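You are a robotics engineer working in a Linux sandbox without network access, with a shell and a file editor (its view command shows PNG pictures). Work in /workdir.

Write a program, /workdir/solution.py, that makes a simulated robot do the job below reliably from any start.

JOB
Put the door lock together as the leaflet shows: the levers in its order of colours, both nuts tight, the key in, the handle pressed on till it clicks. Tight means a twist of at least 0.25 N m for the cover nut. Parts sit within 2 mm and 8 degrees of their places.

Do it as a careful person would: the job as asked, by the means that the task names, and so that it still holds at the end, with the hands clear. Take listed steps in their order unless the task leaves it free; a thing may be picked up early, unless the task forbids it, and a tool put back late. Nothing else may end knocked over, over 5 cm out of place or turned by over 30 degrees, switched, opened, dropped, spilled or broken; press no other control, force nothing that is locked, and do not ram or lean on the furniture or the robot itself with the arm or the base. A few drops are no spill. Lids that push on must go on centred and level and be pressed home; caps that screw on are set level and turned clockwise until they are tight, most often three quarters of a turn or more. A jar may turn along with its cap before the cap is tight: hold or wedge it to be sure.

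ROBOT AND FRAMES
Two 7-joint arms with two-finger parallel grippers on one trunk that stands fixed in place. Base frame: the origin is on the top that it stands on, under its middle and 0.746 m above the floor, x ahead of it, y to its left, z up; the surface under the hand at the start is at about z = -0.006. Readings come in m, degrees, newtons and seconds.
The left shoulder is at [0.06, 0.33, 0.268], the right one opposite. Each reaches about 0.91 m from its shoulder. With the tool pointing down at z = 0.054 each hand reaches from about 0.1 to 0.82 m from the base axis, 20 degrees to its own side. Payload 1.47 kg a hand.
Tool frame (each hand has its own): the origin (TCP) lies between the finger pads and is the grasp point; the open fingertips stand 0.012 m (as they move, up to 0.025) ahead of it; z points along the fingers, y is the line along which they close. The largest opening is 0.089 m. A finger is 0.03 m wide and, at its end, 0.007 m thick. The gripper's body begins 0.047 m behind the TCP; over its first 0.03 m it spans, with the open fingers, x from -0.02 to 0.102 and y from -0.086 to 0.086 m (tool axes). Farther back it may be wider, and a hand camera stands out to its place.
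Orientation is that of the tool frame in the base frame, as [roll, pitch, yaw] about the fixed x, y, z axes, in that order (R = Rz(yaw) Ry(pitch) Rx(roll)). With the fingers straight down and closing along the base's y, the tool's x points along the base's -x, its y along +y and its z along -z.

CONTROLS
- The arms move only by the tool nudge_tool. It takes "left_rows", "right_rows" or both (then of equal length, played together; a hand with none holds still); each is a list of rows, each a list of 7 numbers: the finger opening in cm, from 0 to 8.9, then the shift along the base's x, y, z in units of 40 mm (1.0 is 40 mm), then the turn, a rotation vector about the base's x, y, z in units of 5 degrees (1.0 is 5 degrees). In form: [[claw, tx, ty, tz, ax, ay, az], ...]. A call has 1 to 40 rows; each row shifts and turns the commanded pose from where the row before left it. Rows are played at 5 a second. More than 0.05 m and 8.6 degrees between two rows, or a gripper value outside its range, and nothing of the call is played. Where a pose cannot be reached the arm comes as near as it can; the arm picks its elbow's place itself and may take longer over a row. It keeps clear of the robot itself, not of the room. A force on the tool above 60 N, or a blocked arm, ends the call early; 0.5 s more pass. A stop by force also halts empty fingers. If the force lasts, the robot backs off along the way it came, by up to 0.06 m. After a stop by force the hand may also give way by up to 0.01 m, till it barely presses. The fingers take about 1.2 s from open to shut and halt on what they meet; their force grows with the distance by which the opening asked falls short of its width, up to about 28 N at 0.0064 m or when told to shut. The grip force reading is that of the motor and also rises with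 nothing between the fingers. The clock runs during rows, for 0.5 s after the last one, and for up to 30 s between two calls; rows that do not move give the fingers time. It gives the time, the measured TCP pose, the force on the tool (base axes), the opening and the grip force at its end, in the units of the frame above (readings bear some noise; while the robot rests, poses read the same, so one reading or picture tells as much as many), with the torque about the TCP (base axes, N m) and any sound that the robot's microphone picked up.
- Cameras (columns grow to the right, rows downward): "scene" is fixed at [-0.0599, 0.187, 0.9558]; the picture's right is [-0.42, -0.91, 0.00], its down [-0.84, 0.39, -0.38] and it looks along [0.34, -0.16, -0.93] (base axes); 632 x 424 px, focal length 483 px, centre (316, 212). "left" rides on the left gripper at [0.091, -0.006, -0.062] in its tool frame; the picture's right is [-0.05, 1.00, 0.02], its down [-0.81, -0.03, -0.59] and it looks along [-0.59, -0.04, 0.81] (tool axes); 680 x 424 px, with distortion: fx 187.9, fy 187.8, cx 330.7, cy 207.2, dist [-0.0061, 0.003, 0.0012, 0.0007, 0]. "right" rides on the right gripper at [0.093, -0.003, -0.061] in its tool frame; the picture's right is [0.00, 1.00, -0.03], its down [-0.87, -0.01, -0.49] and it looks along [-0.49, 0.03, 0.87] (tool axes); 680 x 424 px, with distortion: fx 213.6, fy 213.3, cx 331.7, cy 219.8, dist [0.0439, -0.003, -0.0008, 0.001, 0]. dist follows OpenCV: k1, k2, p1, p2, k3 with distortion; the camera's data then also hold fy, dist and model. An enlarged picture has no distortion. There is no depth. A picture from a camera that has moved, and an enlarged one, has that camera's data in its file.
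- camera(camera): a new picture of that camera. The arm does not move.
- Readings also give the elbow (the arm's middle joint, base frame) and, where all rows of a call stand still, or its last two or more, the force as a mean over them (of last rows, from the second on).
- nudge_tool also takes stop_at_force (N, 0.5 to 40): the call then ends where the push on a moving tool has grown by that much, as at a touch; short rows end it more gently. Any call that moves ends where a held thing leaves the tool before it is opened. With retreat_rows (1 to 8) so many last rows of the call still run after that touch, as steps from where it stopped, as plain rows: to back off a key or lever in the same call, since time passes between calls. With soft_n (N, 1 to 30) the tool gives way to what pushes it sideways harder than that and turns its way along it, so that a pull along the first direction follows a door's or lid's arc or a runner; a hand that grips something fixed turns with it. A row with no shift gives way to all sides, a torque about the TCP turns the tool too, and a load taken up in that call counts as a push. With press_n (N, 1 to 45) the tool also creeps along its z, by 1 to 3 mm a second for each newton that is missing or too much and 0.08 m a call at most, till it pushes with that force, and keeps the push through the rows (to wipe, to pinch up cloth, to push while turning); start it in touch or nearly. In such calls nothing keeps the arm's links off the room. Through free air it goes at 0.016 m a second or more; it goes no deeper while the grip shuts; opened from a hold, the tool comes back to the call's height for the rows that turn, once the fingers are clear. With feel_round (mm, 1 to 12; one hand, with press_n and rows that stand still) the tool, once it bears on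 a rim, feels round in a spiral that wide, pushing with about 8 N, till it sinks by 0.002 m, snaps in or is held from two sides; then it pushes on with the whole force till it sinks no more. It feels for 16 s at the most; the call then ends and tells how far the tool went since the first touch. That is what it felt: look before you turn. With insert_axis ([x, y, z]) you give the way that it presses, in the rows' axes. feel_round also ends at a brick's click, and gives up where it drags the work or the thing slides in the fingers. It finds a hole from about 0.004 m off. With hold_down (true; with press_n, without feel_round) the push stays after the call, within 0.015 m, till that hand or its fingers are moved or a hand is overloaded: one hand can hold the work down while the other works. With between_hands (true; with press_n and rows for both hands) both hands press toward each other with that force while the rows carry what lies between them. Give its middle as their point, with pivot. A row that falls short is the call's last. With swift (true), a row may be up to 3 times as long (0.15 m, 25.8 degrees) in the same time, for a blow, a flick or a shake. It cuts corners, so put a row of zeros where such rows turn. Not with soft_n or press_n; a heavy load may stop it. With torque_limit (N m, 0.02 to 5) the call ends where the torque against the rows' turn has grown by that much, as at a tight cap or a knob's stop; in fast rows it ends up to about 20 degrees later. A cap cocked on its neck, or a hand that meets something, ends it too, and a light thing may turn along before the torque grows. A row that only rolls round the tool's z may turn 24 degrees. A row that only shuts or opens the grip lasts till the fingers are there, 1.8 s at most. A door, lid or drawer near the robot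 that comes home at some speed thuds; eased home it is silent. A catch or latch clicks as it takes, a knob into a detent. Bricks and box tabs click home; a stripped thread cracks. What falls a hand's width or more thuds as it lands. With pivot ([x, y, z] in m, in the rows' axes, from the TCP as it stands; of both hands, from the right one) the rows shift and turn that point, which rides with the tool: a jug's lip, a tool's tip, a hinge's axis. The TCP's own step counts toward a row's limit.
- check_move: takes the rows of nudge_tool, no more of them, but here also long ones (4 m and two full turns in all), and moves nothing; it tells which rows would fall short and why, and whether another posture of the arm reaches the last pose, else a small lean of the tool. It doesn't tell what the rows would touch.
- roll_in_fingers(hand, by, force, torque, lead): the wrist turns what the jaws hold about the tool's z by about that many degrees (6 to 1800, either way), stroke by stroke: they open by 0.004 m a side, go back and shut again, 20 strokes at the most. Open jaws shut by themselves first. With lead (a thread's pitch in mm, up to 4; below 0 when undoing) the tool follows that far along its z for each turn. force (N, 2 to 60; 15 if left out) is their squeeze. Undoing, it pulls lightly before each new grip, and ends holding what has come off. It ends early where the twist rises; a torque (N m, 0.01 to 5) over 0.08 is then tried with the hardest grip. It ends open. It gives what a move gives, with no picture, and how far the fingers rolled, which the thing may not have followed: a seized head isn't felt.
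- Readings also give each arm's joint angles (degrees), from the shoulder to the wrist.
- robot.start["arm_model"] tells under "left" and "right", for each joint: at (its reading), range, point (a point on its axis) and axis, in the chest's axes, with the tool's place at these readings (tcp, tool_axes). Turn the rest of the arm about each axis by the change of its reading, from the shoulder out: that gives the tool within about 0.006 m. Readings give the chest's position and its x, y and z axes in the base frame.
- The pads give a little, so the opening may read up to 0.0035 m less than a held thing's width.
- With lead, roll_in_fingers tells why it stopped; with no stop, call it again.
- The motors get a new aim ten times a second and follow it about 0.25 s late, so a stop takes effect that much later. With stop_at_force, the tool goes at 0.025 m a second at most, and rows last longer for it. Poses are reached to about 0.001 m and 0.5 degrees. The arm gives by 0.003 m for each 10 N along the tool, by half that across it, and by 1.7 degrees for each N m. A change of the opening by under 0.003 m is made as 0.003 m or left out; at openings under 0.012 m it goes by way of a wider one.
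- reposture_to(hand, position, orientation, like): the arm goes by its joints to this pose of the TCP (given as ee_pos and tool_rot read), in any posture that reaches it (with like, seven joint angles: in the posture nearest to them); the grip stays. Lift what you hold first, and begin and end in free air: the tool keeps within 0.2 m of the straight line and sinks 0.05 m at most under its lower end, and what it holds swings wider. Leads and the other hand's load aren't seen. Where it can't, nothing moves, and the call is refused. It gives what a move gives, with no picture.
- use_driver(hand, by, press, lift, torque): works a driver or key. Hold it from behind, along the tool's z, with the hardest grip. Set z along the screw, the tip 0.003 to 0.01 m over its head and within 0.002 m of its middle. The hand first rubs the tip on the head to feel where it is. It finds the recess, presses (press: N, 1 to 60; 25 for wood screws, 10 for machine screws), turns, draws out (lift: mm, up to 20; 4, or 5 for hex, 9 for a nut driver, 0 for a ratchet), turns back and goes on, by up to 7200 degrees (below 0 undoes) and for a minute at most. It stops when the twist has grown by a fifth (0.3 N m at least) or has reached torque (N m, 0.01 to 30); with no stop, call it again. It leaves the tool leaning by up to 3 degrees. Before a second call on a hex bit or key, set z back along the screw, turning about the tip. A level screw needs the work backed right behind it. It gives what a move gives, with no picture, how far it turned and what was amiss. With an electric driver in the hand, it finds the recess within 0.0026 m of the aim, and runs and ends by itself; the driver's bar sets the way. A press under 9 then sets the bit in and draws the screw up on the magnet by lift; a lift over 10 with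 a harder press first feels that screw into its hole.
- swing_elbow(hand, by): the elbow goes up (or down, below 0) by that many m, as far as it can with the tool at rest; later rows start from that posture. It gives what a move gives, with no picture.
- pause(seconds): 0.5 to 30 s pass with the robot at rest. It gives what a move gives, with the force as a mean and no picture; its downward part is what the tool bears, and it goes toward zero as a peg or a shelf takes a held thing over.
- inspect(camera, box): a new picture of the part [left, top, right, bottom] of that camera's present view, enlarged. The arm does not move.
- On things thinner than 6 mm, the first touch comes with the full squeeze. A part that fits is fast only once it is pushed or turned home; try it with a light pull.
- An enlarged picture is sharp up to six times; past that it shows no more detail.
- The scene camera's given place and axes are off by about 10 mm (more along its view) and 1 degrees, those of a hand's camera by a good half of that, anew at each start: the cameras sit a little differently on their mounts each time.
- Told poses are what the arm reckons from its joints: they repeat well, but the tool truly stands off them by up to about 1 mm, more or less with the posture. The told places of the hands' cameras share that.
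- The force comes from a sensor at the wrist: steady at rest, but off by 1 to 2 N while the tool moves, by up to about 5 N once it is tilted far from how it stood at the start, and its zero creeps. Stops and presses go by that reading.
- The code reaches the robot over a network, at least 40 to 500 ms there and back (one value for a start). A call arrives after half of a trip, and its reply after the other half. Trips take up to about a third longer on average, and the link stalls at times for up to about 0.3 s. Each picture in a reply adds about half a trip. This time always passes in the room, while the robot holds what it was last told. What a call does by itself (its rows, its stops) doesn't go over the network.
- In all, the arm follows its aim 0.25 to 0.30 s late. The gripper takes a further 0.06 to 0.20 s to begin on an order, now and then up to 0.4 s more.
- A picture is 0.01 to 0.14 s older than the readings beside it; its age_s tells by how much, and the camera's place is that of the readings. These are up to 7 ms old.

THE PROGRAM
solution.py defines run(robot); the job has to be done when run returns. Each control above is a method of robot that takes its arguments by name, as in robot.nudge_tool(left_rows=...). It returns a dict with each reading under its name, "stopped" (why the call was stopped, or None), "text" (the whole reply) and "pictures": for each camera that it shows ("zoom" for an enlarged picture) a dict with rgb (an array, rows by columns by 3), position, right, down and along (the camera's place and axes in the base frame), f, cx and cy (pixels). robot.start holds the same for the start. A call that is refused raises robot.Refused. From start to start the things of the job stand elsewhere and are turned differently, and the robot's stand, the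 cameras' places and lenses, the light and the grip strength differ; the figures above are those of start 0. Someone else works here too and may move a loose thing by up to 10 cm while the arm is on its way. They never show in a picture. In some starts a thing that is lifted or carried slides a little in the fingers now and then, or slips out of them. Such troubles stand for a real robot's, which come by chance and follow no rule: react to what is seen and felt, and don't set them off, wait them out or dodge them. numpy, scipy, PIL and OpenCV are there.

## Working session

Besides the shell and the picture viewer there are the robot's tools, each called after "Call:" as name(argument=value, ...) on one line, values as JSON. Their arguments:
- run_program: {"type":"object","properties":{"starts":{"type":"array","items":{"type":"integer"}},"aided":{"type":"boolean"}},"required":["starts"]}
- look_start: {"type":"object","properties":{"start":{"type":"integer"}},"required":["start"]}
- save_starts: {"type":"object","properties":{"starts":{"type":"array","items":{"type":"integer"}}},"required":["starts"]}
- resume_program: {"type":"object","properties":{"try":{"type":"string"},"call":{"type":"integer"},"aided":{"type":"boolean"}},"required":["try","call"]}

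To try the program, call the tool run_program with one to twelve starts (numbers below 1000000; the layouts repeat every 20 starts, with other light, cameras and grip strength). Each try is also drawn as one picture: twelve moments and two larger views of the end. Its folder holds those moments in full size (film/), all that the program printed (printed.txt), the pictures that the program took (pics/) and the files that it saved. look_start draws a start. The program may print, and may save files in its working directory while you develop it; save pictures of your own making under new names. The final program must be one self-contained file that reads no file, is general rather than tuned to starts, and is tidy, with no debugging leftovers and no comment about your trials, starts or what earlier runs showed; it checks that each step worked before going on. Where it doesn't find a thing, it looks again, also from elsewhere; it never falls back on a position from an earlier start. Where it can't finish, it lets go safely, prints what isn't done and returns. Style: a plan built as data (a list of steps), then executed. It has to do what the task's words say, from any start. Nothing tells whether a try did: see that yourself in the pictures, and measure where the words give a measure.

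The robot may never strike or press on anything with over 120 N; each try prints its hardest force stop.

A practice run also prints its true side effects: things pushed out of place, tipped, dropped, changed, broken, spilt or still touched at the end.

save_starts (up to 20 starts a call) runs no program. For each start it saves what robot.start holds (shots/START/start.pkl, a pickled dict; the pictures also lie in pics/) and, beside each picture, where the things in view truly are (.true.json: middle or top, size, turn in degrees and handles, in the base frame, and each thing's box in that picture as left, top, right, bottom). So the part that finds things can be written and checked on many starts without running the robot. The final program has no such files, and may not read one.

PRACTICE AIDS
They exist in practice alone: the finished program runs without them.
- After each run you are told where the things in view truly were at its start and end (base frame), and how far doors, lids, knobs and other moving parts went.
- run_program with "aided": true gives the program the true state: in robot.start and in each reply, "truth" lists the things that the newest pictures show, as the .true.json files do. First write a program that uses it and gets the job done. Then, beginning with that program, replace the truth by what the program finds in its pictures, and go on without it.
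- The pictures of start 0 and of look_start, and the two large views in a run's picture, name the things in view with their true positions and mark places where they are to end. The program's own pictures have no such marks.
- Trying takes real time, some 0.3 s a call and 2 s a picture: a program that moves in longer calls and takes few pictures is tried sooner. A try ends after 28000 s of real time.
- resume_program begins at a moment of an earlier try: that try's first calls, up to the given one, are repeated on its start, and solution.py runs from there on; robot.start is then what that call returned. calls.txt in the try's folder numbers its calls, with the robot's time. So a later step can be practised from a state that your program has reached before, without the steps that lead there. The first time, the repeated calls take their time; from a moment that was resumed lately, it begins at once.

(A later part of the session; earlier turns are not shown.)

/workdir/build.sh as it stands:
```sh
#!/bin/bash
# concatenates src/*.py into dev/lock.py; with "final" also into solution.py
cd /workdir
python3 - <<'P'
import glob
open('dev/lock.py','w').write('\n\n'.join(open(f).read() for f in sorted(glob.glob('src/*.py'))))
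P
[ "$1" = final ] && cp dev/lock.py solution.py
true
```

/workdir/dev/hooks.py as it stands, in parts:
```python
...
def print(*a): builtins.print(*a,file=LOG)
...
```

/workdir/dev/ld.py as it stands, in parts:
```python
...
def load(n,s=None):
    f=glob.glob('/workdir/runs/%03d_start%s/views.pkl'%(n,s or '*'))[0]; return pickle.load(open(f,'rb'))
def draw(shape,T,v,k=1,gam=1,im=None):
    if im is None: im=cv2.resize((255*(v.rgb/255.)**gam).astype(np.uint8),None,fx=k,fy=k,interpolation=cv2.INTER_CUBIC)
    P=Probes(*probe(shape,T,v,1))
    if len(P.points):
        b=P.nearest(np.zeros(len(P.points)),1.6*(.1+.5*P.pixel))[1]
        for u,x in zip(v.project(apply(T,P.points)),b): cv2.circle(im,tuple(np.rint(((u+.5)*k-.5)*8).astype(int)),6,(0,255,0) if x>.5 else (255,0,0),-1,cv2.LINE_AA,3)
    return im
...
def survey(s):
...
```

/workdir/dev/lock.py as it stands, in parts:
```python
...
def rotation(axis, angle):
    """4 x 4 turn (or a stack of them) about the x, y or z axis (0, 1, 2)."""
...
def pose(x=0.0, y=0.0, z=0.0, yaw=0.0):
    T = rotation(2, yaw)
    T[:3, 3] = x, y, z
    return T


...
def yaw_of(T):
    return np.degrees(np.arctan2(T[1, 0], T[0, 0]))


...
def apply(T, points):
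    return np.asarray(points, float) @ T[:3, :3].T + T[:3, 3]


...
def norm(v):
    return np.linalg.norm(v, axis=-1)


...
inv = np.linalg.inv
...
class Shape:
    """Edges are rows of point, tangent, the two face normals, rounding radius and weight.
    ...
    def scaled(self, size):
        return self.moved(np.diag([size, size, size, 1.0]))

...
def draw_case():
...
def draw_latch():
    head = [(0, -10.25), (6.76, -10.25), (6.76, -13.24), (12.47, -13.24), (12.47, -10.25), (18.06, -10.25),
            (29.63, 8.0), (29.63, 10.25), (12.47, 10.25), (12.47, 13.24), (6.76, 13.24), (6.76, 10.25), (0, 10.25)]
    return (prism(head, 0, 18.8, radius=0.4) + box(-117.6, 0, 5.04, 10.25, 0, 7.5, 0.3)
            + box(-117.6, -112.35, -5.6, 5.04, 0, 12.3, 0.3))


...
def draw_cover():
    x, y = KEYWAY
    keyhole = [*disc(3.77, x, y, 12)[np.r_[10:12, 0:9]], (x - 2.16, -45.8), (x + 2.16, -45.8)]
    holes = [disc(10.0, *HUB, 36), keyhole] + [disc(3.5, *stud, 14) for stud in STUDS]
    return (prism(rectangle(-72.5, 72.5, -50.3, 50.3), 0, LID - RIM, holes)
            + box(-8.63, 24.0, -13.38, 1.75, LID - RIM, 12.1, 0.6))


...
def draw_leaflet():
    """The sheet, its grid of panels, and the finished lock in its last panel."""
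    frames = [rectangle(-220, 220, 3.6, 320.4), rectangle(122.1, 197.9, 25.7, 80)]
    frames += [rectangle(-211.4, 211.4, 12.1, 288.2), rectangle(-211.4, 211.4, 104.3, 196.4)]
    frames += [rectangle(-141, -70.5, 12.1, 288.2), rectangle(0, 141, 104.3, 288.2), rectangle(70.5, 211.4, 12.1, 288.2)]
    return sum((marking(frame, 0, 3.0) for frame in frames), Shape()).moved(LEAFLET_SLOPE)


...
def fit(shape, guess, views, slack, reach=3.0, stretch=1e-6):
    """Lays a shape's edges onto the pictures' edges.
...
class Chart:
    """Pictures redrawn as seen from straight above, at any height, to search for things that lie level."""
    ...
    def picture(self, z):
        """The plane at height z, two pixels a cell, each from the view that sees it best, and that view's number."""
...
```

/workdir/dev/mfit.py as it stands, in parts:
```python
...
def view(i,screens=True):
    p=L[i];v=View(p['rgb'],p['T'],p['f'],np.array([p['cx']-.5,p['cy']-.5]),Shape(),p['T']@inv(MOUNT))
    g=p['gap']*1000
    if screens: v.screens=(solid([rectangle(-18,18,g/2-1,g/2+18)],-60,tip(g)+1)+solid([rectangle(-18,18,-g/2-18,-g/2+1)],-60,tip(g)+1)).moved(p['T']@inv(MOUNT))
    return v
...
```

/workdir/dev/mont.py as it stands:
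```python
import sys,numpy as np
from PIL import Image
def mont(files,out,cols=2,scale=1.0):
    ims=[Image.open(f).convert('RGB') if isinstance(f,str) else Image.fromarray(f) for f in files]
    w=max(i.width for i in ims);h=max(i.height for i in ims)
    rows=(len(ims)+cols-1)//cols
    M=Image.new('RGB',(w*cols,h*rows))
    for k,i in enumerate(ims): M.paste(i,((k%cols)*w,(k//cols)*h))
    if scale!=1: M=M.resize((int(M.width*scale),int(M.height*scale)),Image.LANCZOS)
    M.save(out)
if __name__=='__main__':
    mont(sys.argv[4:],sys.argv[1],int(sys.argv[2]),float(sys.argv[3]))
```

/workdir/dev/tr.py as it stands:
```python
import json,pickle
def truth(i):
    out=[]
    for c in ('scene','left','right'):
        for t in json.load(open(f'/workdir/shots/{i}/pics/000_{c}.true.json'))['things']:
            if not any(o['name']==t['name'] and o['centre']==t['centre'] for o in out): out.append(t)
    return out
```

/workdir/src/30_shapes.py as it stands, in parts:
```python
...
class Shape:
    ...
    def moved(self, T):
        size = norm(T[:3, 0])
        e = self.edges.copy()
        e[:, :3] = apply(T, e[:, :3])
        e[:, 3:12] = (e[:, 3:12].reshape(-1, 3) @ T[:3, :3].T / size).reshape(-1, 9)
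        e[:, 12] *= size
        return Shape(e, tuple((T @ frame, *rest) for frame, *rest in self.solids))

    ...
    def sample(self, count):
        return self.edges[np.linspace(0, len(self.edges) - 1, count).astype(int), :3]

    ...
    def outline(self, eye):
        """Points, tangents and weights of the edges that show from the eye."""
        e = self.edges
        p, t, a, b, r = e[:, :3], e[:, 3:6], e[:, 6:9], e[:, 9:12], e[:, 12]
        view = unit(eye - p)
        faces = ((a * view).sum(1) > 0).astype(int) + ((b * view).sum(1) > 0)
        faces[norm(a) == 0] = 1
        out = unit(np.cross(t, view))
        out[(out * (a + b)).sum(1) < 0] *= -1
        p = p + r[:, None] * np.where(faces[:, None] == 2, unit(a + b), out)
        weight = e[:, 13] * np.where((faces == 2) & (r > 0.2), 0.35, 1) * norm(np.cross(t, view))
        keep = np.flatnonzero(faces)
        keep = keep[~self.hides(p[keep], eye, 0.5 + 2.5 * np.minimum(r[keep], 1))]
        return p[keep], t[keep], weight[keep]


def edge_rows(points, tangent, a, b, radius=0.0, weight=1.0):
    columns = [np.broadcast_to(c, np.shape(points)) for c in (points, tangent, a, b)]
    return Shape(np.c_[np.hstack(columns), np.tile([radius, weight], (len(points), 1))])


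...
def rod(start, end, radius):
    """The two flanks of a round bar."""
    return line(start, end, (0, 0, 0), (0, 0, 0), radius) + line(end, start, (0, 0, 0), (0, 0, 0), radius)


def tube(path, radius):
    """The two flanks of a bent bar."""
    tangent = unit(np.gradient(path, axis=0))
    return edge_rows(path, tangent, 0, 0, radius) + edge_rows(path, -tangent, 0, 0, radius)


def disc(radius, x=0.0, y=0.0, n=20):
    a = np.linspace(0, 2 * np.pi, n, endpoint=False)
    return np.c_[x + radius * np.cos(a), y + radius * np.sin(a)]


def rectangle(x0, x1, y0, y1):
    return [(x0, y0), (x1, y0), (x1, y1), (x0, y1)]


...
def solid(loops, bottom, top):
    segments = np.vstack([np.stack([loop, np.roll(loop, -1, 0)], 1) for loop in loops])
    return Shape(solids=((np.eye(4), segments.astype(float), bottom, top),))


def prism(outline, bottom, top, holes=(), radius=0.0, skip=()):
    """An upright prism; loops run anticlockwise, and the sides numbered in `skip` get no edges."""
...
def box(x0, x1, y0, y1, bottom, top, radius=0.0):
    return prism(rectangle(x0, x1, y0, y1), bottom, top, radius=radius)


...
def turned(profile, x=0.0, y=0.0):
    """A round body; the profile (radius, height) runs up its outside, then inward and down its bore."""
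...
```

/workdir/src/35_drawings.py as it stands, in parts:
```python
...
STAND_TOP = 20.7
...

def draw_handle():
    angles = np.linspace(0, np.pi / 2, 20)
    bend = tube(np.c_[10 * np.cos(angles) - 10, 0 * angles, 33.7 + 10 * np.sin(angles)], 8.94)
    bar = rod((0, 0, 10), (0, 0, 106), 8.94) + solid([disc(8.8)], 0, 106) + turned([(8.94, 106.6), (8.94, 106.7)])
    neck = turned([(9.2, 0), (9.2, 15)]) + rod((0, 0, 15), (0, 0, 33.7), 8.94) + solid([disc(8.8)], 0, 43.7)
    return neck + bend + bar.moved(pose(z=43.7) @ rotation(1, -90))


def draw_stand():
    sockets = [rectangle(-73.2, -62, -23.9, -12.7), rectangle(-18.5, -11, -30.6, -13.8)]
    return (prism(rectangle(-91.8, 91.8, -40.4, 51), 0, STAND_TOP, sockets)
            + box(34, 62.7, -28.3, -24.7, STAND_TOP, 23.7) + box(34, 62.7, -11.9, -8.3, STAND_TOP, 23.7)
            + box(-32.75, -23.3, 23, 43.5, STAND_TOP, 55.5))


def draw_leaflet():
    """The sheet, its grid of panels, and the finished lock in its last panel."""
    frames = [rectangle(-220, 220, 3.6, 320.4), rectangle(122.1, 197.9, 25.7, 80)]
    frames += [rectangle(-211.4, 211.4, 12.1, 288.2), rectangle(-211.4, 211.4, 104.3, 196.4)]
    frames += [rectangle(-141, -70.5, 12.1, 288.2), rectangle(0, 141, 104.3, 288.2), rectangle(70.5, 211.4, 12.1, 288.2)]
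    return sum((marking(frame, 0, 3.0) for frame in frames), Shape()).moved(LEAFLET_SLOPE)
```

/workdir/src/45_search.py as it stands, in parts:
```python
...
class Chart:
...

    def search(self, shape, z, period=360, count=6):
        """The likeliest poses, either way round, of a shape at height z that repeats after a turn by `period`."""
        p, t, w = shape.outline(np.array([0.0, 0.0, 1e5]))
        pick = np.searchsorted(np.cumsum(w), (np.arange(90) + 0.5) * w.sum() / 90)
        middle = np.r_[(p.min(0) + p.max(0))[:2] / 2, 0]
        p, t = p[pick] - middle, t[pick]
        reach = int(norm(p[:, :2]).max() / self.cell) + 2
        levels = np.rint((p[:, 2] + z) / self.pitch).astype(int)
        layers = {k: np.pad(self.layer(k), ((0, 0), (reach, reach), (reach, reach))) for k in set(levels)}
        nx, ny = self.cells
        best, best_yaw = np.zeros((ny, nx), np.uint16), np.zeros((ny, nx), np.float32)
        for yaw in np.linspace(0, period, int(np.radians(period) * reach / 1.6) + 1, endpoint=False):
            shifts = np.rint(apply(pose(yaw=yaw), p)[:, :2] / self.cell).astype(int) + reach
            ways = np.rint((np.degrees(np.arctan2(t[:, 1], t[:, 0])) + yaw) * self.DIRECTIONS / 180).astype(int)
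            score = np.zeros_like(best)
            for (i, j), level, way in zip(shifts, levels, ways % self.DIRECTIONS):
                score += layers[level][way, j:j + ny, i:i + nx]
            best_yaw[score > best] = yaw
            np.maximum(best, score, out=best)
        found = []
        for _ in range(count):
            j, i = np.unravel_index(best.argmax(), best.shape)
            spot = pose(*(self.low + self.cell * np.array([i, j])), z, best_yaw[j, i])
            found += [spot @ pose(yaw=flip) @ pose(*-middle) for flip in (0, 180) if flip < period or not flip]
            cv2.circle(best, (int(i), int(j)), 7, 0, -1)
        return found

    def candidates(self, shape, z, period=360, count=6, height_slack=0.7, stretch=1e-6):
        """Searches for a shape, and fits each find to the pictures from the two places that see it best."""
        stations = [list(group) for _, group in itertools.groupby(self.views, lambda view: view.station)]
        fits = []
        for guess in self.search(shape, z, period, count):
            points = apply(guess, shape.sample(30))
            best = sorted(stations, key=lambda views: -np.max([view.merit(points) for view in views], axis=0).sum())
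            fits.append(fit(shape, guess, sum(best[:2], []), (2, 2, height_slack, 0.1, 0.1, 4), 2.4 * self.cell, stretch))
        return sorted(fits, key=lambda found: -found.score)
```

View /workdir/dev/a.png

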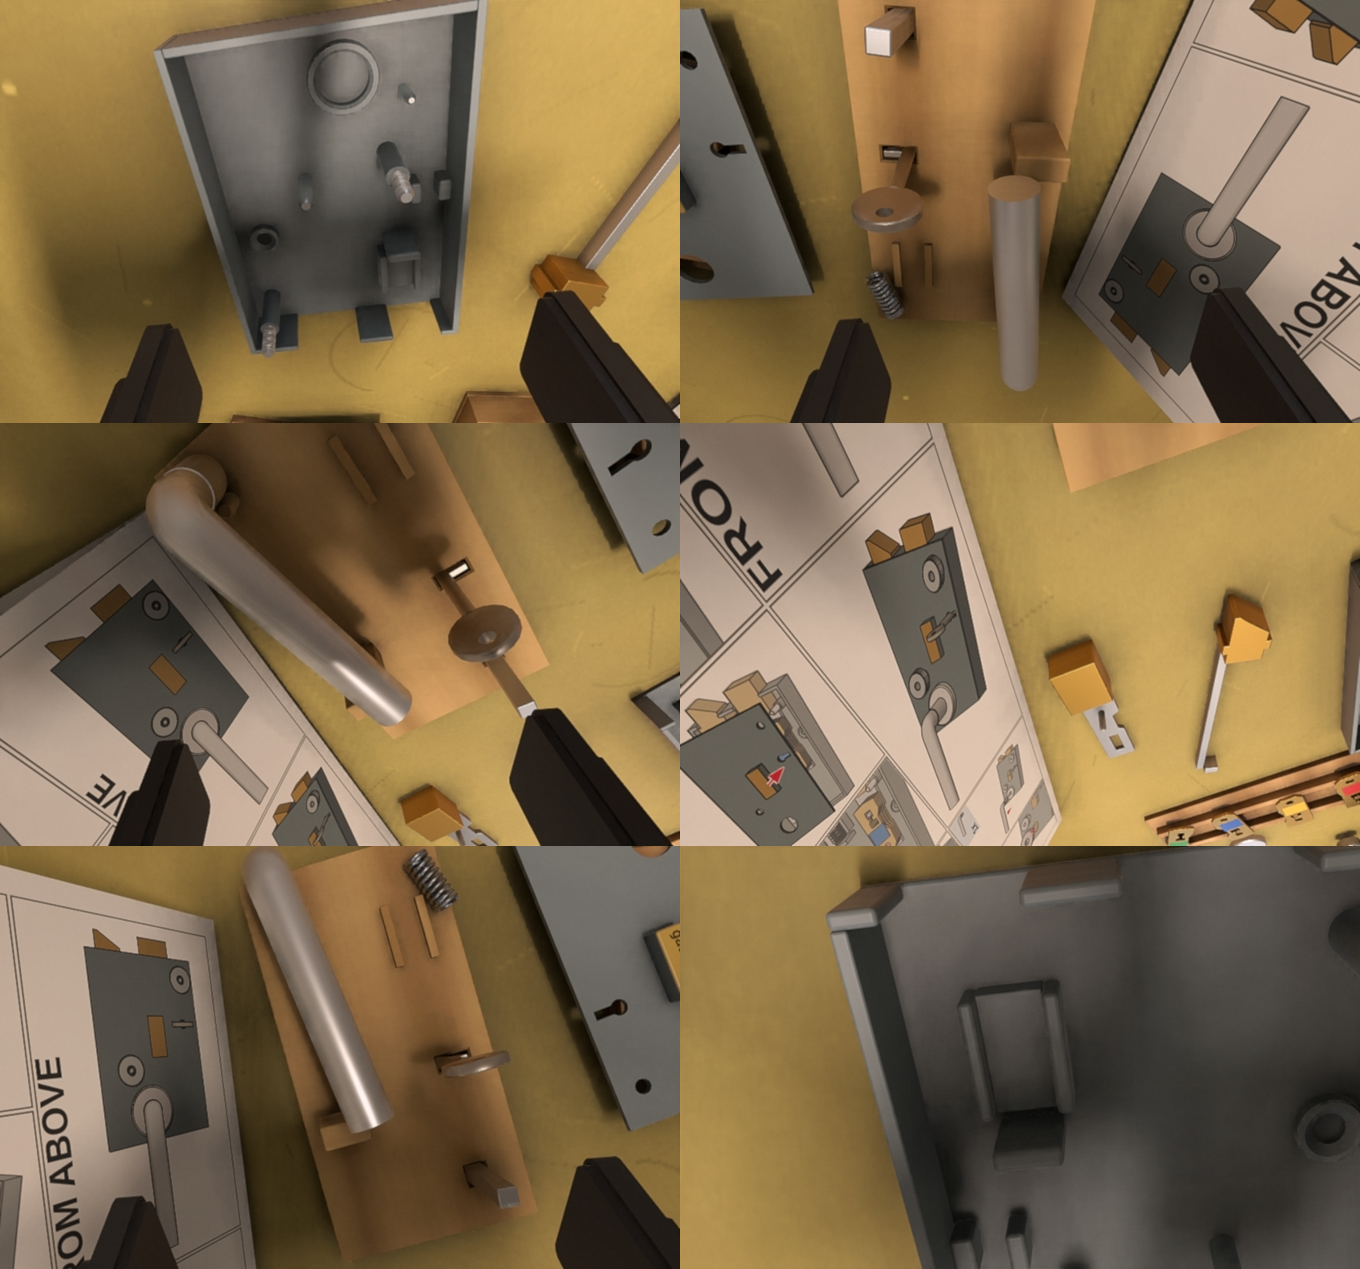

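```bash
cd /workdir && python3 - <<'E'
import re
p='src/35_drawings.py';s=open(p).read()
a=s.index('def draw_handle');b=s.index('def draw_leaflet')
s=s[:a]+'''def draw_handle():
    radius, height, curve, length = 8.9, 44.5, 11.0, 107.3
    angles = np.linspace(0, np.pi / 2, 19)
    outward = np.c_[np.cos(angles), 0 * angles, np.sin(angles)]
    path = curve * outward + (-curve, 0, height - curve)
    bend = tube(path, radius)
    for a in np.radians(np.arange(-60, 61, 6)):
        normals, ring = np.cos(a) * outward + (0, np.sin(a), 0), np.sin(a) * outward - (0, np.cos(a), 0)
        bend += edge_rows(path[1:], ring[1:], normals[:-1], normals[1:], radius)
    bar = (rod((0, 0, curve), (0, 0, length), radius) + solid([disc(8.7)], curve, length)
           + turned([(radius, length - 0.1), (radius, length)]))
    neck = (turned([(9.2, 0), (9.2, 15)]) + rod((0, 0, 15), (0, 0, height - curve), radius)
            + solid([disc(8.7)], 0, height - curve / 2))
    return neck + bend + bar.moved(pose(z=height) @ rotation(1, -90))


def draw_stand():
    sockets = [rectangle(-73.2, -62, -23.9, -12.7), rectangle(-18.5, -11, -30.6, -13.8)]
    return (prism(rectangle(-91.8, 91.8, -40.4, 51.8), 0, STAND_TOP, sockets)
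            + box(34, 62.7, -28.3, -24.7, STAND_TOP, 23.7) + box(34, 62.7, -11.9, -8.3, STAND_TOP, 23.7)
            + box(-32.75, -23.3, 24, 44.3, STAND_TOP, 56.3))


'''+s[b:]
open(p,'w').write(s)
p='src/30_shapes.py';s=open(p).read()
s=s.replace('''        faces[norm(a) == 0] = 1
''','''        faces[(faces == 2) & (r > 5)] = 0
        faces[norm(a) == 0] = 1
''')
open(p,'w').write(s)
p='src/45_search.py';s=open(p).read()
a=s.index('    def candidates')
s=s[:a]+'''    def candidates(self, shape, z, period=360, count=6, height_slack=0.7, stretch=1e-6):
        """Searches for a shape, and rates each find by the pictures from the two places that see it best."""
        stations = [list(group) for _, group in itertools.groupby(self.views, lambda view: view.station)]
        slack, found = (2, 2, height_slack, 0.1, 0.1, 4), []
        for guess in self.search(shape, z, period, count):
            points = apply(guess, shape.sample(30))
            merit = np.array([np.max([view.merit(points) for view in views], axis=0).mean() for views in stations])
            best = np.argsort(-merit)[:2]
            fits = [fit(shape, guess, stations[k], slack, 2.4 * self.cell, stretch) for k in best]
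            found.append(replace(fits[0], score=np.average([f.score for f in fits], weights=merit[best] ** 3 + 1e-9)))
        return sorted(found, key=lambda f: -f.score)
'''
open(p,'w').write(s)
E
./build.sh; cd dev; export OMP_NUM_THREADS=1; python3 - <<'E'
import pickle
L=pickle.load(open('leaf.pkl','rb'));print(type(L),len(L)); 
import numpy as np
np.set_printoptions(precision=1,suppress=True,linewidth=200)
k=list(L)[0] if isinstance(L,dict) else 0
print(k,L[k])
from tr import truth
print(truth(0)[0])
E
(python3 t4.py 20 21 22 23 24 > o1.txt &  python3 t4.py 25 26 27 28 29 > o2.txt; wait); cat o1.txt o2.txt
```

```text
<class 'dict'> 11
21 [[ -0.3   0.5  -0.8 553.7]
 [ -1.   -0.1   0.2  10. ]
 [  0.    0.9   0.5  -8. ]
 [  0.    0.    0.    1. ]]
{'name': 'lock case', 'centre': [0.247, -0.013, 0.013], 'size': [0.143, 0.099, 0.039], 'yaw': -49.0, 'tilt': 0, 'foot_top_z': [-0.006, 0.033], 'box': [309, 181, 380, 262]}
20 29s z-0.1 s-0.001 0.64 leaf [489. 114.] -87 0.56/0.51 ca 63/33 le 79/42 bo 70/44 bo 77/40 fo 66/40 sp 69/63 ro 57/30 nu 71/55 co 77/47 ke 52/35
21 27s z3.0 s-0.009 0.69 leaf [ 345. -595.] -6 0.55/0.47 ca 69/33 le 80/42 bo 71/43 bo 79/33 fo 68/53 sp 88/56 ro 55/25 nu 69/55 co 84/54 ke 27/43
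22 26s z-3.9 s0.005 0.66 leaf [ 483. -439.] -92 0.68/0.61 ca 66/37 le 75/39 bo 77/58 bo 77/36 fo 62/41 sp 74/40 ro 52/30 nu 63/56 co MISS100/46 ke MISS100/36
23 26s z-2.1 s0.007 0.67 leaf [ 330. -571.] -5 0.56/0.56 ca 67/33 le 83/35 bo 64/45 bo 77/30 fo 65/53 sp 88/56 ro 50/26 nu 74/54 co 78/55 ke 25/42
24 24s z2.8 s-0.008 0.65 leaf [509.  10.] -95 0.17/0.15 ca 35/28 le 87/35 bo 67/43 bo 76/31 fo 63/47 sp 80/50 ro 59/28 nu 68/57 co 82/46 ke 56/34
25 28s z0.7 s-0.005 0.69 leaf [551.  58.] 97 0.83/0.79 ca 70/33 le 77/35 bo 72/45 bo 75/32 fo 72/53 sp 81/50 ro 72/26 nu 83/57 co 90/51 ke 73/48
26 27s z-4.1 s-0.008 0.56 leaf [512.  -5.] -95 0.87/0.46 ca 73/38 le 82/35 bo 48/50 bo 81/26 fo 75/56 sp 81/55 ro 55/28 nu 77/57 co 84/47 ke 65/42
27 25s z-3.9 s0.005 0.71 leaf [ 515. -330.] 91 0.61/0.58 ca 72/36 le 75/38 bo 76/46 bo 78/31 fo 75/57 sp 79/58 ro 57/27 nu 78/64 co 39/51 ke 70/47
28 27s z1.2 s-0.003 0.60 leaf [ 509. -327.] -94 0.70/0.62 ca 70/32 le 77/41 bo 74/48 bo 76/37 fo 66/46 sp 80/57 ro 58/24 nu 77/58 co 76/44 ke 68/45
29 26s z-4.6 s0.007 0.71 leaf [ 535. -117.] 85 0.63/0.46 ca 71/37 le 81/39 bo 78/43 bo 79/31 fo 68/45 sp 83/74 ro 64/27 nu 78/56 co 88/53 ke 67/41
```

```bash
cd /workdir/dev; export OMP_NUM_THREADS=1; python3 - <<'E'
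from ld import *
ims=[]
for s,n in ((21,'door key'),(23,'door key'),(24,'lock case'),(27,'lock cover'),(26,'latch bolt'),(20,'door key')):
    V,T=survey(s);V=[v for v in V if v.d['tag']=='survey']
    c=np.array(T[n]['centre'])*1000
    C=Chart(V,c-140,c+140)
    tone,src=C.picture(15)
    im=np.uint8(np.clip(np.exp(tone)-40,0,255)); im[cv2.morphologyEx(src,cv2.MORPH_GRADIENT,np.ones((2,2)))>0]=(0,255,0)
    ims.append(im[::-1])
mont(ims,'a.png',3)
E
```

```text
(no output)
```

View /workdir/dev/a.png

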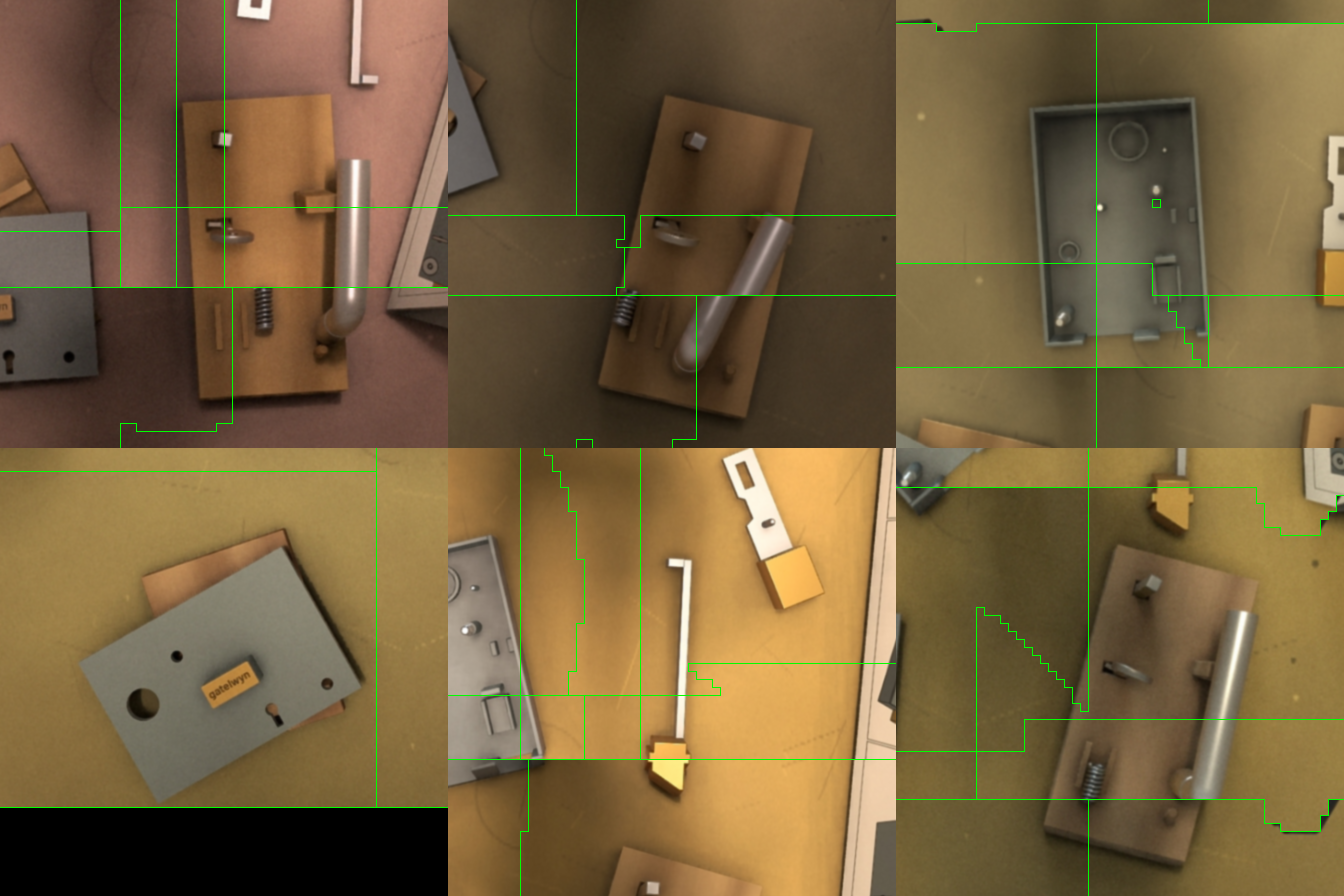

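```bash
cd /workdir/dev; export OMP_NUM_THREADS=1; python3 - <<'E'
from ld import *
ims=[]
for s,n,S,h in ((21,'door key',draw_stand(),0),(23,'door key',draw_stand(),0),(24,'lock case',draw_case(),0),(27,'lock cover',draw_cover(),15.5),(26,'latch bolt',draw_latch(),0),(20,'door key',draw_stand(),0)):
    V,T=survey(s);V=[v for v in V if v.d['tag']=='survey']
    c=np.array(T[n]['centre'])*1000
    z=T['lock case']['foot_top_z'][0]*1000;k=T['lock case']['size'][0]/.145;S=S.scaled(k)
    C=Chart(V,c-140,c+140)
    g=C.search(S,z+h*k,360,3)
    st=[list(group) for _, group in itertools.groupby(V, lambda view: view.station)]
    vs=max(st,key=lambda views:np.max([view.merit(c[None]) for view in views]))
    F=[fit(S,G,vs,(2,2,.7,.1,.1,4),3) for G in g]
    F2=[fit(S,G,vs,(3,3,3,.1,.1,4),6,.01) for G in g]
    b=max(F2,key=lambda f:f.score);b=fit(S,b.pose,vs,(3,3,3,.1,.1,4),3,.01)
    print(s,n,np.array([f.score for f in F]),np.array([f.score for f in F2]),b.score,b.size,[( (inv(b.pose)@G)[:3,3].round(1),yaw_of(inv(b.pose)@G).round(1)) for G in g[:2]])
    v=max(vs,key=lambda v:v.merit(apply(b.pose,S.sample(30))).sum())
    ims.append(draw(S.scaled(b.size),b.pose,v))
mont(ims,'a.png',3)
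E
```

```text
21 door key [0.69 0.46 0.41 0.35 0.26 0.19] [0.69 0.46 0.41 0.34 0.26 0.19] 0.6894617930803907 1.001572831109943 [(array([-0.6,  0.9, -0.9]), np.float64(-0.6)), (array([-0.5, 12.4, -0.9]), np.float64(179.4))]
23 door key [0.59 0.45 0.33 0.22 0.38 0.29] [0.6  0.47 0.33 0.27 0.41 0.35] 0.6035484136590298 1.00306243684768 [(array([ 0.1,  0.4, -1.6]), np.float64(0.1)), (array([ 0. , 11.9, -1.6]), np.float64(-179.9))]
24 lock case [0.65 0.27 0.27 0.14 0.25 0.12] [0.65 0.24 0.28 0.14 0.22 0.12] 0.6511174770973884 0.9996520574699996 [(array([-0.5,  0.5,  0.1]), np.float64(-0.2)), (array([-0.5,  0.5,  0.1]), np.float64(179.8))]
27 lock cover [0.8  0.44 0.39 0.31 0.35 0.3 ] [0.8  0.46 0.47 0.37 0.41 0.3 ] 0.8038783242673659 1.000821137548991 [(array([-0.2,  0.1, -0.4]), np.float64(0.8)), (array([-0.2,  0.1, -0.4]), np.float64(-179.2))]
26 latch bolt [0.77 0.18 0.5  0.17 0.52 0.21] [0.78 0.18 0.5  0.18 0.52 0.23] 0.7785448066390755 1.0017375042673484 [(array([-0.4,  0.6, -1. ]), np.float64(-0.4)), (array([-86.6,   1.1,  -1. ]), np.float64(179.6))]
20 door key [0.53 0.34 0.36 0.21 0.28 0.23] [0.53 0.34 0.36 0.22 0.28 0.23] 0.5315914565295795 1.0007588690672289 [(array([ 0.3, -0.5, -0.5]), np.float64(-0.0)), (array([ 0.3, 10.7, -0.5]), np.float64(180.0))]
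```

View /workdir/dev/a.png

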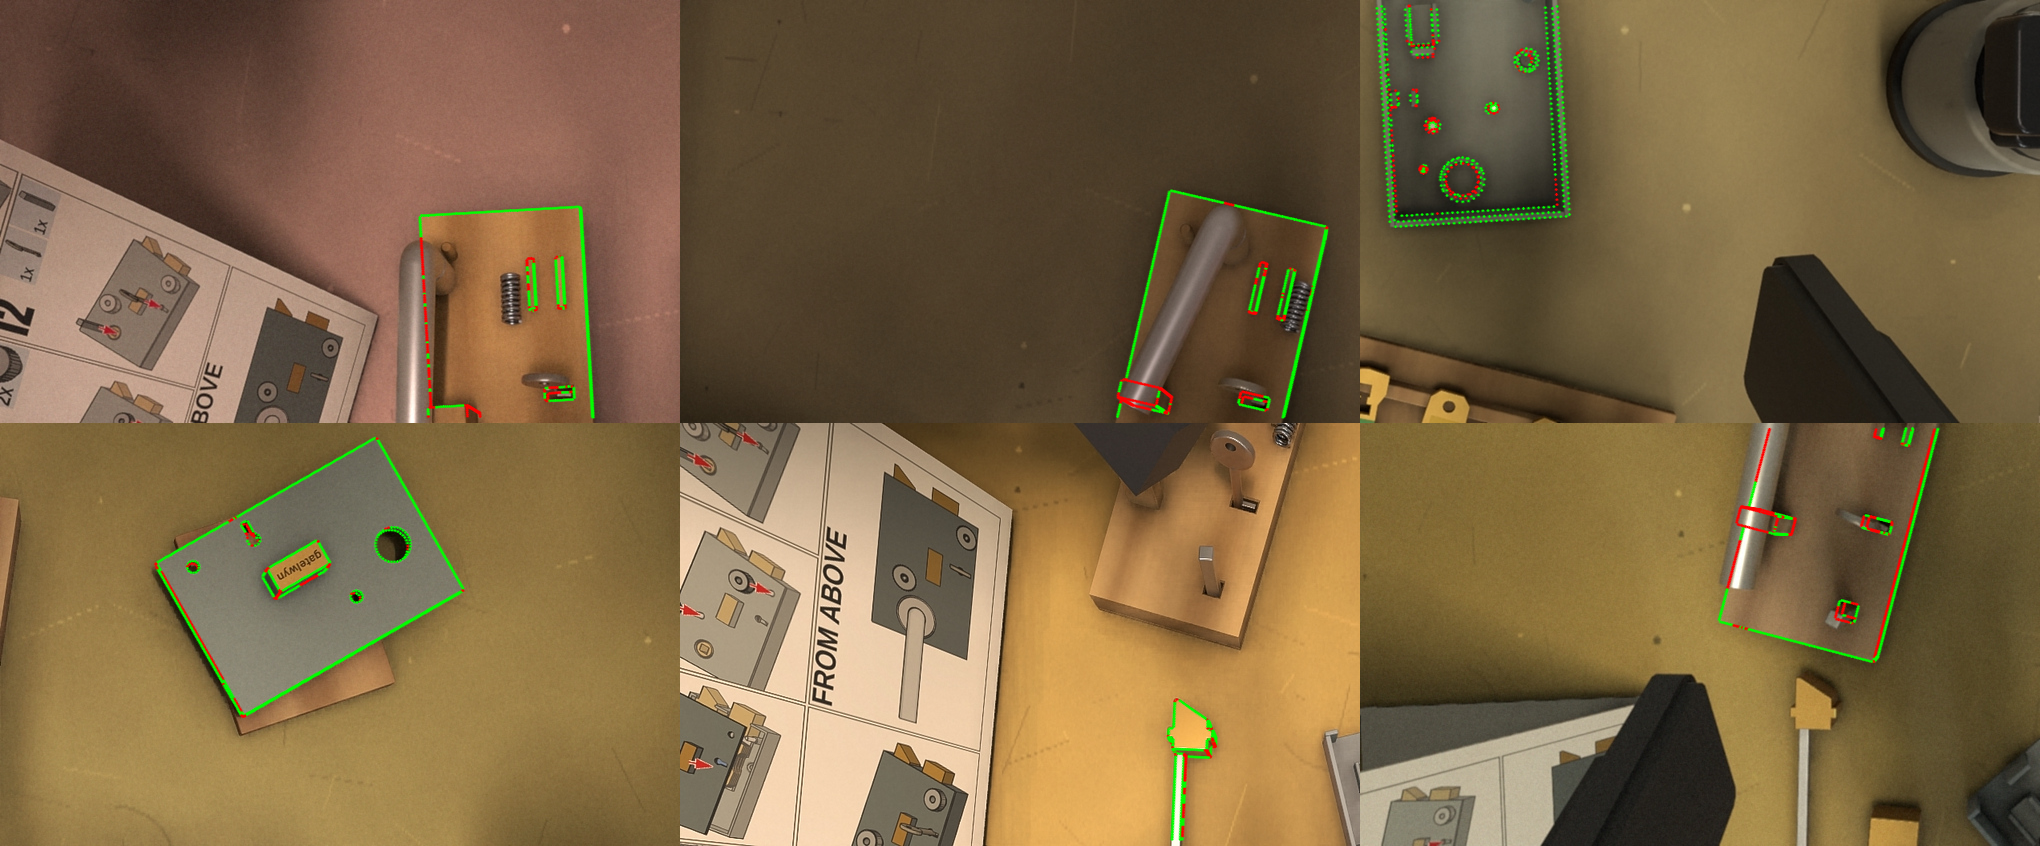

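```bash
cd /workdir && python3 - <<'E'
p='src/45_search.py';s=open(p).read()
s=s.replace('''    def search(self, shape, z, period=360, count=6):
        """The likeliest poses, either way round, of a shape at height z that repeats after a turn by `period`."""
''','''    def search(self, shape, z, yaws, count, allowed):
        """The likeliest poses of a shape at height z, within a range of yaws, whose middle is at an allowed place."""
        span = yaws[1] - yaws[0]
''')
s=s.replace("np.linspace(0, period, int(np.radians(period) * reach / 1.6) + 1, endpoint=False)","np.linspace(*yaws, int(np.radians(span) * reach / 1.6) + 1, endpoint=False)")
s=s.replace('''        found = []
        for _ in range(count):''','''        if allowed:
            spots = self.low + self.cell * np.mgrid[:nx:4, :ny:4].T
            best *= cv2.resize(np.uint8(allowed(np.insert(spots, 2, z, axis=-1))), (nx, ny))
        found = []
        for _ in range(count):''')
s=s.replace("for flip in (0, 180) if flip < period or not flip]","for flip in (0, 180) if flip < span or not flip]")
s=s.replace("def candidates(self, shape, z, period=360, count=6, height_slack=0.7, stretch=1e-6):","def candidates(self, shape, z, yaws=(0, 360), count=6, allowed=None, height_slack=0.7, stretch=1e-6):")
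s=s.replace("self.search(shape, z, period, count)","self.search(shape, z, yaws, count, allowed)")
open(p,'w').write(s)
E
./build.sh; cd dev; export OMP_NUM_THREADS=1; cat > t6.py <<'E'
from ld import *
import sys
LF=pickle.load(open('leaf.pkl','rb'))
for s in map(int,sys.argv[1:]):
    V,T=survey(s);z=T['lock case']['foot_top_z'][0]*1000;cy=T['lock case']['centre'][1]*1000
    W=[v for v in V if v.d['tag']=='leaflet']
    if not W: continue
    st=min(W,key=lambda v:abs(v.camera[1,3]-cy)).station;W=[v for v in W if v.station==st]
    S=draw_leaflet();o=[]
    for VV,top in ((W,175),([v for v in V if v.d['tag']=='survey']+W,175)):
        t0=time.time()
        C=Chart(VV,(400,cy-400),(760,cy+400),2.5)
        G=C.search(Shape(S.edges[S.edges[:,2]<top]),z,(-120,-60),6,None)
        R=sorted([fit(S,g,W,(4,4,1,.3,.3,2),8) for g in G],key=lambda f:-f.score)
        o.append('%s %.0f %.2f/%.2f seen %.0f %.0fs'%(R[0].pose[:2,3].round(),yaw_of(R[0].pose),R[0].score,max([0]+[r.score for r in R if norm((r.pose-R[0].pose)[:3,3])>9]),R[0].seen,time.time()-t0))
    print(s,int(cy),st[1],LF[s][:2,3] if s in LF else '',*o,sep=' | ',flush=True)
E
(python3 t6.py 20 21 22 23 25 26 27 > o1.txt &  python3 t6.py 28 29 30 31 34 35 36 > o2.txt; wait); cat o1.txt o2.txt
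```

```text
20 | -13 | 6.0 |  | [488. 114.] -87 0.42/0.31 seen 1094 1s | [488. 114.] -87 0.42/0.35 seen 1094 3s
21 | 10 | 6.0 | [553.66  10.  ] | [ 633. -136.] -106 0.26/0.21 seen 1186 1s | [ 514. -117.] -106 0.49/0.37 seen 856 3s
22 | -436 | -26.0 | [ 477.31 -436.  ] | [ 708. -200.] -98 0.20/0.19 seen 1523 1s | [ 475. -429.] -92 0.49/0.40 seen 614 3s
23 | 21 | -26.0 |  | [506.   9.] -93 0.48/0.47 seen 806 1s | [528.  19.] -94 0.50/0.46 seen 804 3s
25 | 50 | 6.0 |  | [546.  30.] -83 0.74/0.59 seen 1149 1s | [548.  30.] -83 0.72/0.59 seen 1156 3s
26 | -24 | 6.0 | [508.63 -24.  ] | [633.  98.] -96 0.36/0.30 seen 1522 1s | [509.  -4.] -95 0.77/0.59 seen 1041 2s
27 | -338 | -26.0 | [ 500.83 -338.  ] | [ 638. -228.] -89 0.29/0.26 seen 1460 1s | [ 499. -328.] -89 0.47/0.39 seen 884 2s
28 | -285 | -26.0 | [ 509.47 -285.  ] | [ 650. -296.] -92 0.20/0.19 seen 1545 1s | [ 516. -334.] -93 0.41/0.40 seen 961 3s
29 | 34 | 6.0 | [537.39  34.  ] | [619. 157.] -93 0.20/0.18 seen 1437 1s | [ 512. -118.] -95 0.44/0.38 seen 733 3s
30 | -35 | 6.0 | [493.23 -35.  ] | [629. 123.] -100 0.34/0.29 seen 1501 1s | [493. -49.] -98 0.74/0.61 seen 785 2s
31 | -294 | -26.0 | [ 576.27 -294.  ] | [ 577. -347.] -88 0.70/0.51 seen 1194 1s | [ 577. -347.] -88 0.70/0.62 seen 1193 3s
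34 | -82 | 6.0 | [494.45 -82.  ] | [600. 166.] -90 0.22/0.17 seen 1406 1s | [ 500. -165.] -88 0.51/0.37 seen 570 2s
35 | -41 | 6.0 | [507.57 -41.  ] | [606.  95.] -86 0.29/0.27 seen 1508 1s | [496.  59.] -86 0.55/0.53 seen 996 2s
36 | -334 | -26.0 | [ 465.81 -334.  ] | [ 549. -142.] -87 0.29/0.24 seen 1327 1s | [ 447. -127.] -86 0.51/0.51 seen 839 2s
```

```bash
cd /workdir/dev; export OMP_NUM_THREADS=1; python3 - <<'E'
from ld import *
ims=[]
for s in (20,21,23,28,29,26):
    V,T=survey(s);z=T['lock case']['foot_top_z'][0]*1000;cy=T['lock case']['centre'][1]*1000
    W=[v for v in V if v.d['tag']=='leaflet']
    st=min(W,key=lambda v:abs(v.camera[1,3]-cy)).station;W=[v for v in W if v.station==st]
    S=draw_leaflet()
    C=Chart([v for v in V if v.d['tag']=='survey']+W,(400,cy-400),(760,cy+400),2.5)
    G=C.search(Shape(S.edges[S.edges[:,2]<175]),z,(-120,-60),6,None)
    R=sorted([fit(S,g,W,(4,4,1,.3,.3,2),8) for g in G],key=lambda f:-f.score)
    f=R[0]
    for r in (15,8,4): f=fit(S,f.pose,W,(8,8,3,.5,.5,2),r)
    print(s,R[0].score,f.score,f.pose[:3,3]-R[0].pose[:3,3])
    ims+=[draw(S,f.pose,v) for v in W]
mont(ims,'a.png',4,.7)
E
```

```text
20 0.4174984454711232 0.4667835808169114 [ 4.14 -0.63 -4.56]
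21 0.4892087416393599 0.4925533549754211 [ 0.04 -0.03  0.02]
23 0.4981169255035378 0.4996671227258746 [ 0.44 -0.19 -0.38]
28 0.40537055775568087 0.7062188418585856 [-5.01  0.23 -9.18]
29 0.4397594270706271 0.4496424116474143 [ 0.23 -0.03  0.56]
26 0.7685164748330434 0.7672750028822803 [-0.09 -0.01  0.06]
```

View /workdir/dev/a.png

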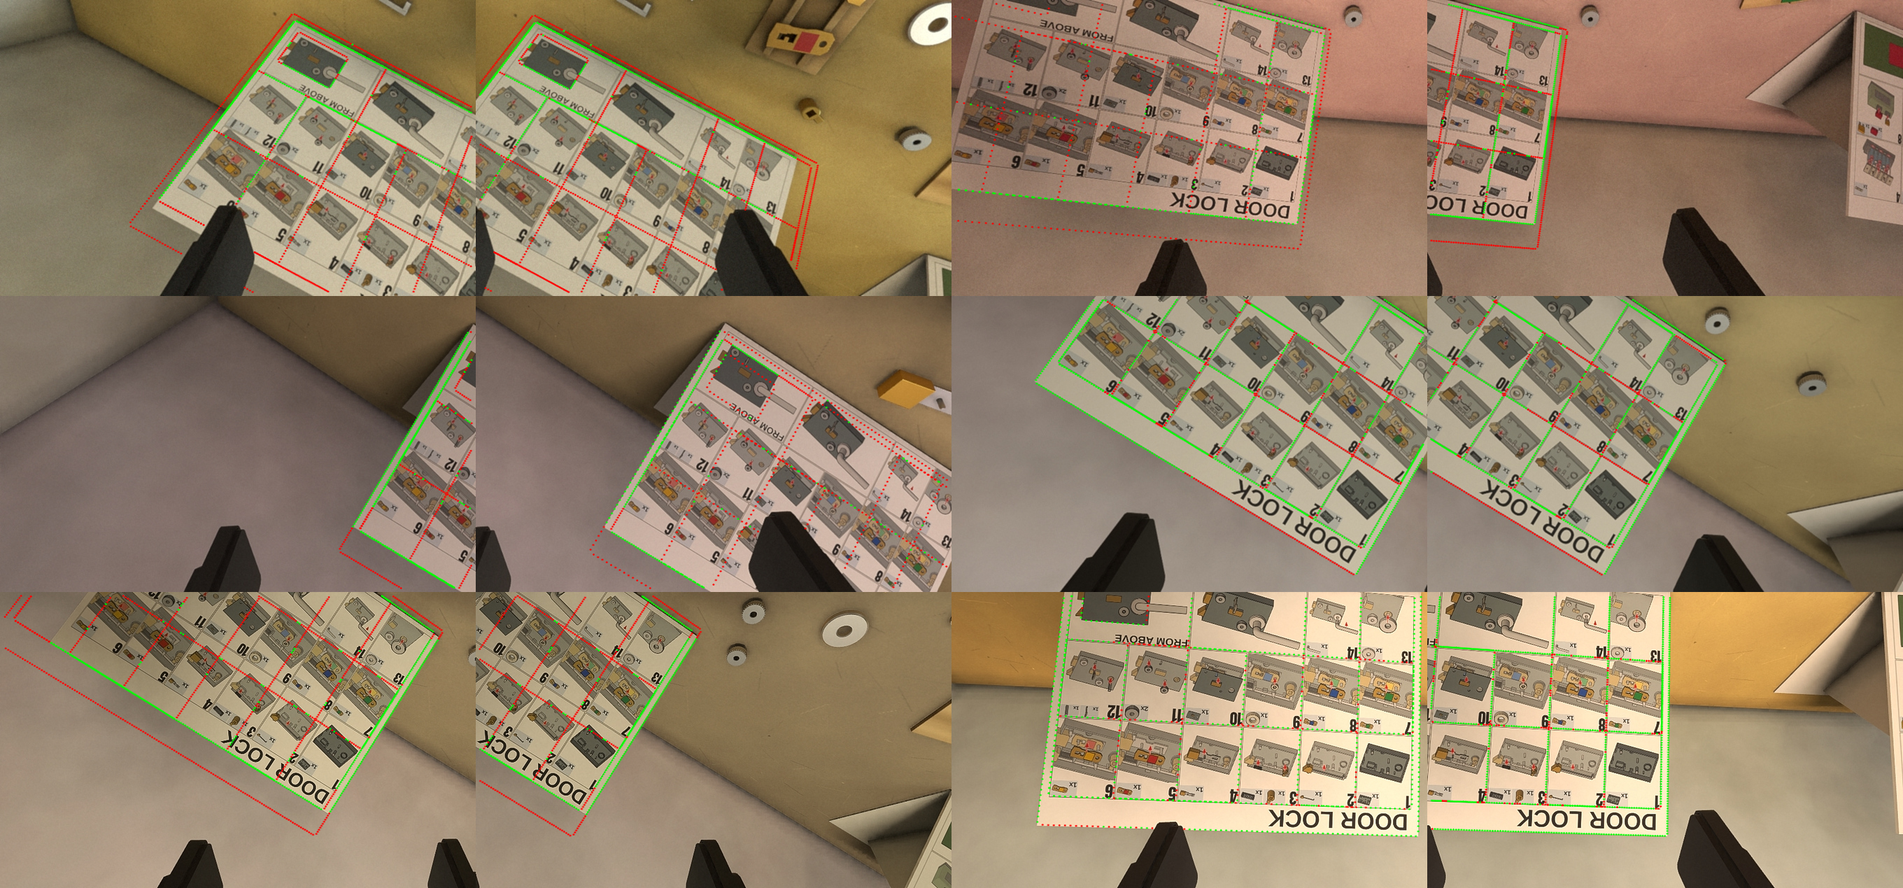

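```bash
cd /workdir/dev; export OMP_NUM_THREADS=1; cat > t6.py <<'E'
from ld import *
import sys
for s in map(int,sys.argv[1:]):
    V,T=survey(s);z=T['lock case']['foot_top_z'][0]*1000;cy=T['lock case']['centre'][1]*1000;k=T['lock case']['size'][0]/.145
    W=[v for v in V if v.d['tag']=='leaflet']
    if not W: continue
    st=min(W,key=lambda v:abs(v.camera[1,3]-cy)).station;W=[v for v in W if v.station==st]
    t0=time.time()
    C=Chart([v for v in V if v.d['tag']=='survey']+W,(400,cy-400),(760,cy+400),2.5)
    R=[]
    for sz in np.arange(.86,1.09,.02):
        S=draw_leaflet().scaled(sz)
        for g in C.search(Shape(S.edges[S.edges[:,2]<175*sz]),z,(-120,-60),2,None):
            f=fit(S,g,W,(4,4,1,.3,.3,2),8,.01);R.append(replace(f,size=f.size*sz))
    R.sort(key=lambda f:-f.score)
    print(s,int(cy),'s %.3f'%k,'%s %.0f size %.3f %.2f/%.2f seen %.0f %.0fs'%((R[0].pose[:3,3]-(0,0,z)).round(),yaw_of(R[0].pose),R[0].size,R[0].score,max([0]+[r.score for r in R if norm((r.pose-R[0].pose)[:3,3])>9]),R[0].seen,time.time()-t0),T.get('door lock leaflet',{}).get('size'),flush=True)
E
(python3 t6.py 20 21 22 23 25 26 27 > o1.txt &  python3 t6.py 28 29 30 31 34 35 36 > o2.txt; wait); cat o1.txt o2.txt
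```

```text
20 -13 s 0.986 [498. 100.   0.] -88 size 0.912 0.71/0.46 seen 1217 4s None
21 10 s 1.007 [ 521. -104.    0.] -107 size 0.897 0.74/0.49 seen 988 4s None
22 -436 s 1.007 [ 482. -434.   -0.] -92 size 1.026 0.78/0.49 seen 635 4s None
23 21 s 1.007 [517.   1.  -0.] -93 size 0.917 0.77/0.57 seen 873 4s None
25 50 s 0.986 [549.  27.  -0.] -82 size 1.016 0.73/0.50 seen 1139 4s None
26 -24 s 0.979 [510.  -1.   0.] -96 size 0.997 0.74/0.58 seen 1048 4s None
27 -338 s 1.000 [ 504. -325.   -0.] -89 size 0.967 0.78/0.61 seen 927 4s None
28 -285 s 1.034 [ 508. -329.   -1.] -94 size 0.977 0.76/0.46 seen 939 4s None
29 34 s 0.993 [526. -93.   0.] -96 size 0.887 0.79/0.54 seen 842 4s None
30 -35 s 1.028 [493. -49.  -0.] -98 size 1.005 0.74/0.42 seen 785 4s None
31 -294 s 0.979 [ 579. -344.    0.] -89 size 0.997 0.76/0.55 seen 1208 4s None
34 -82 s 0.986 [ 500. -153.    0.] -89 size 0.906 0.83/0.55 seen 582 4s None
35 -41 s 0.986 [503.  58.  -0.] -86 size 0.992 0.72/0.48 seen 1019 4s None
36 -334 s 0.993 [ 457. -200.    0.] -86 size 0.988 0.79/0.50 seen 903 4s None
```

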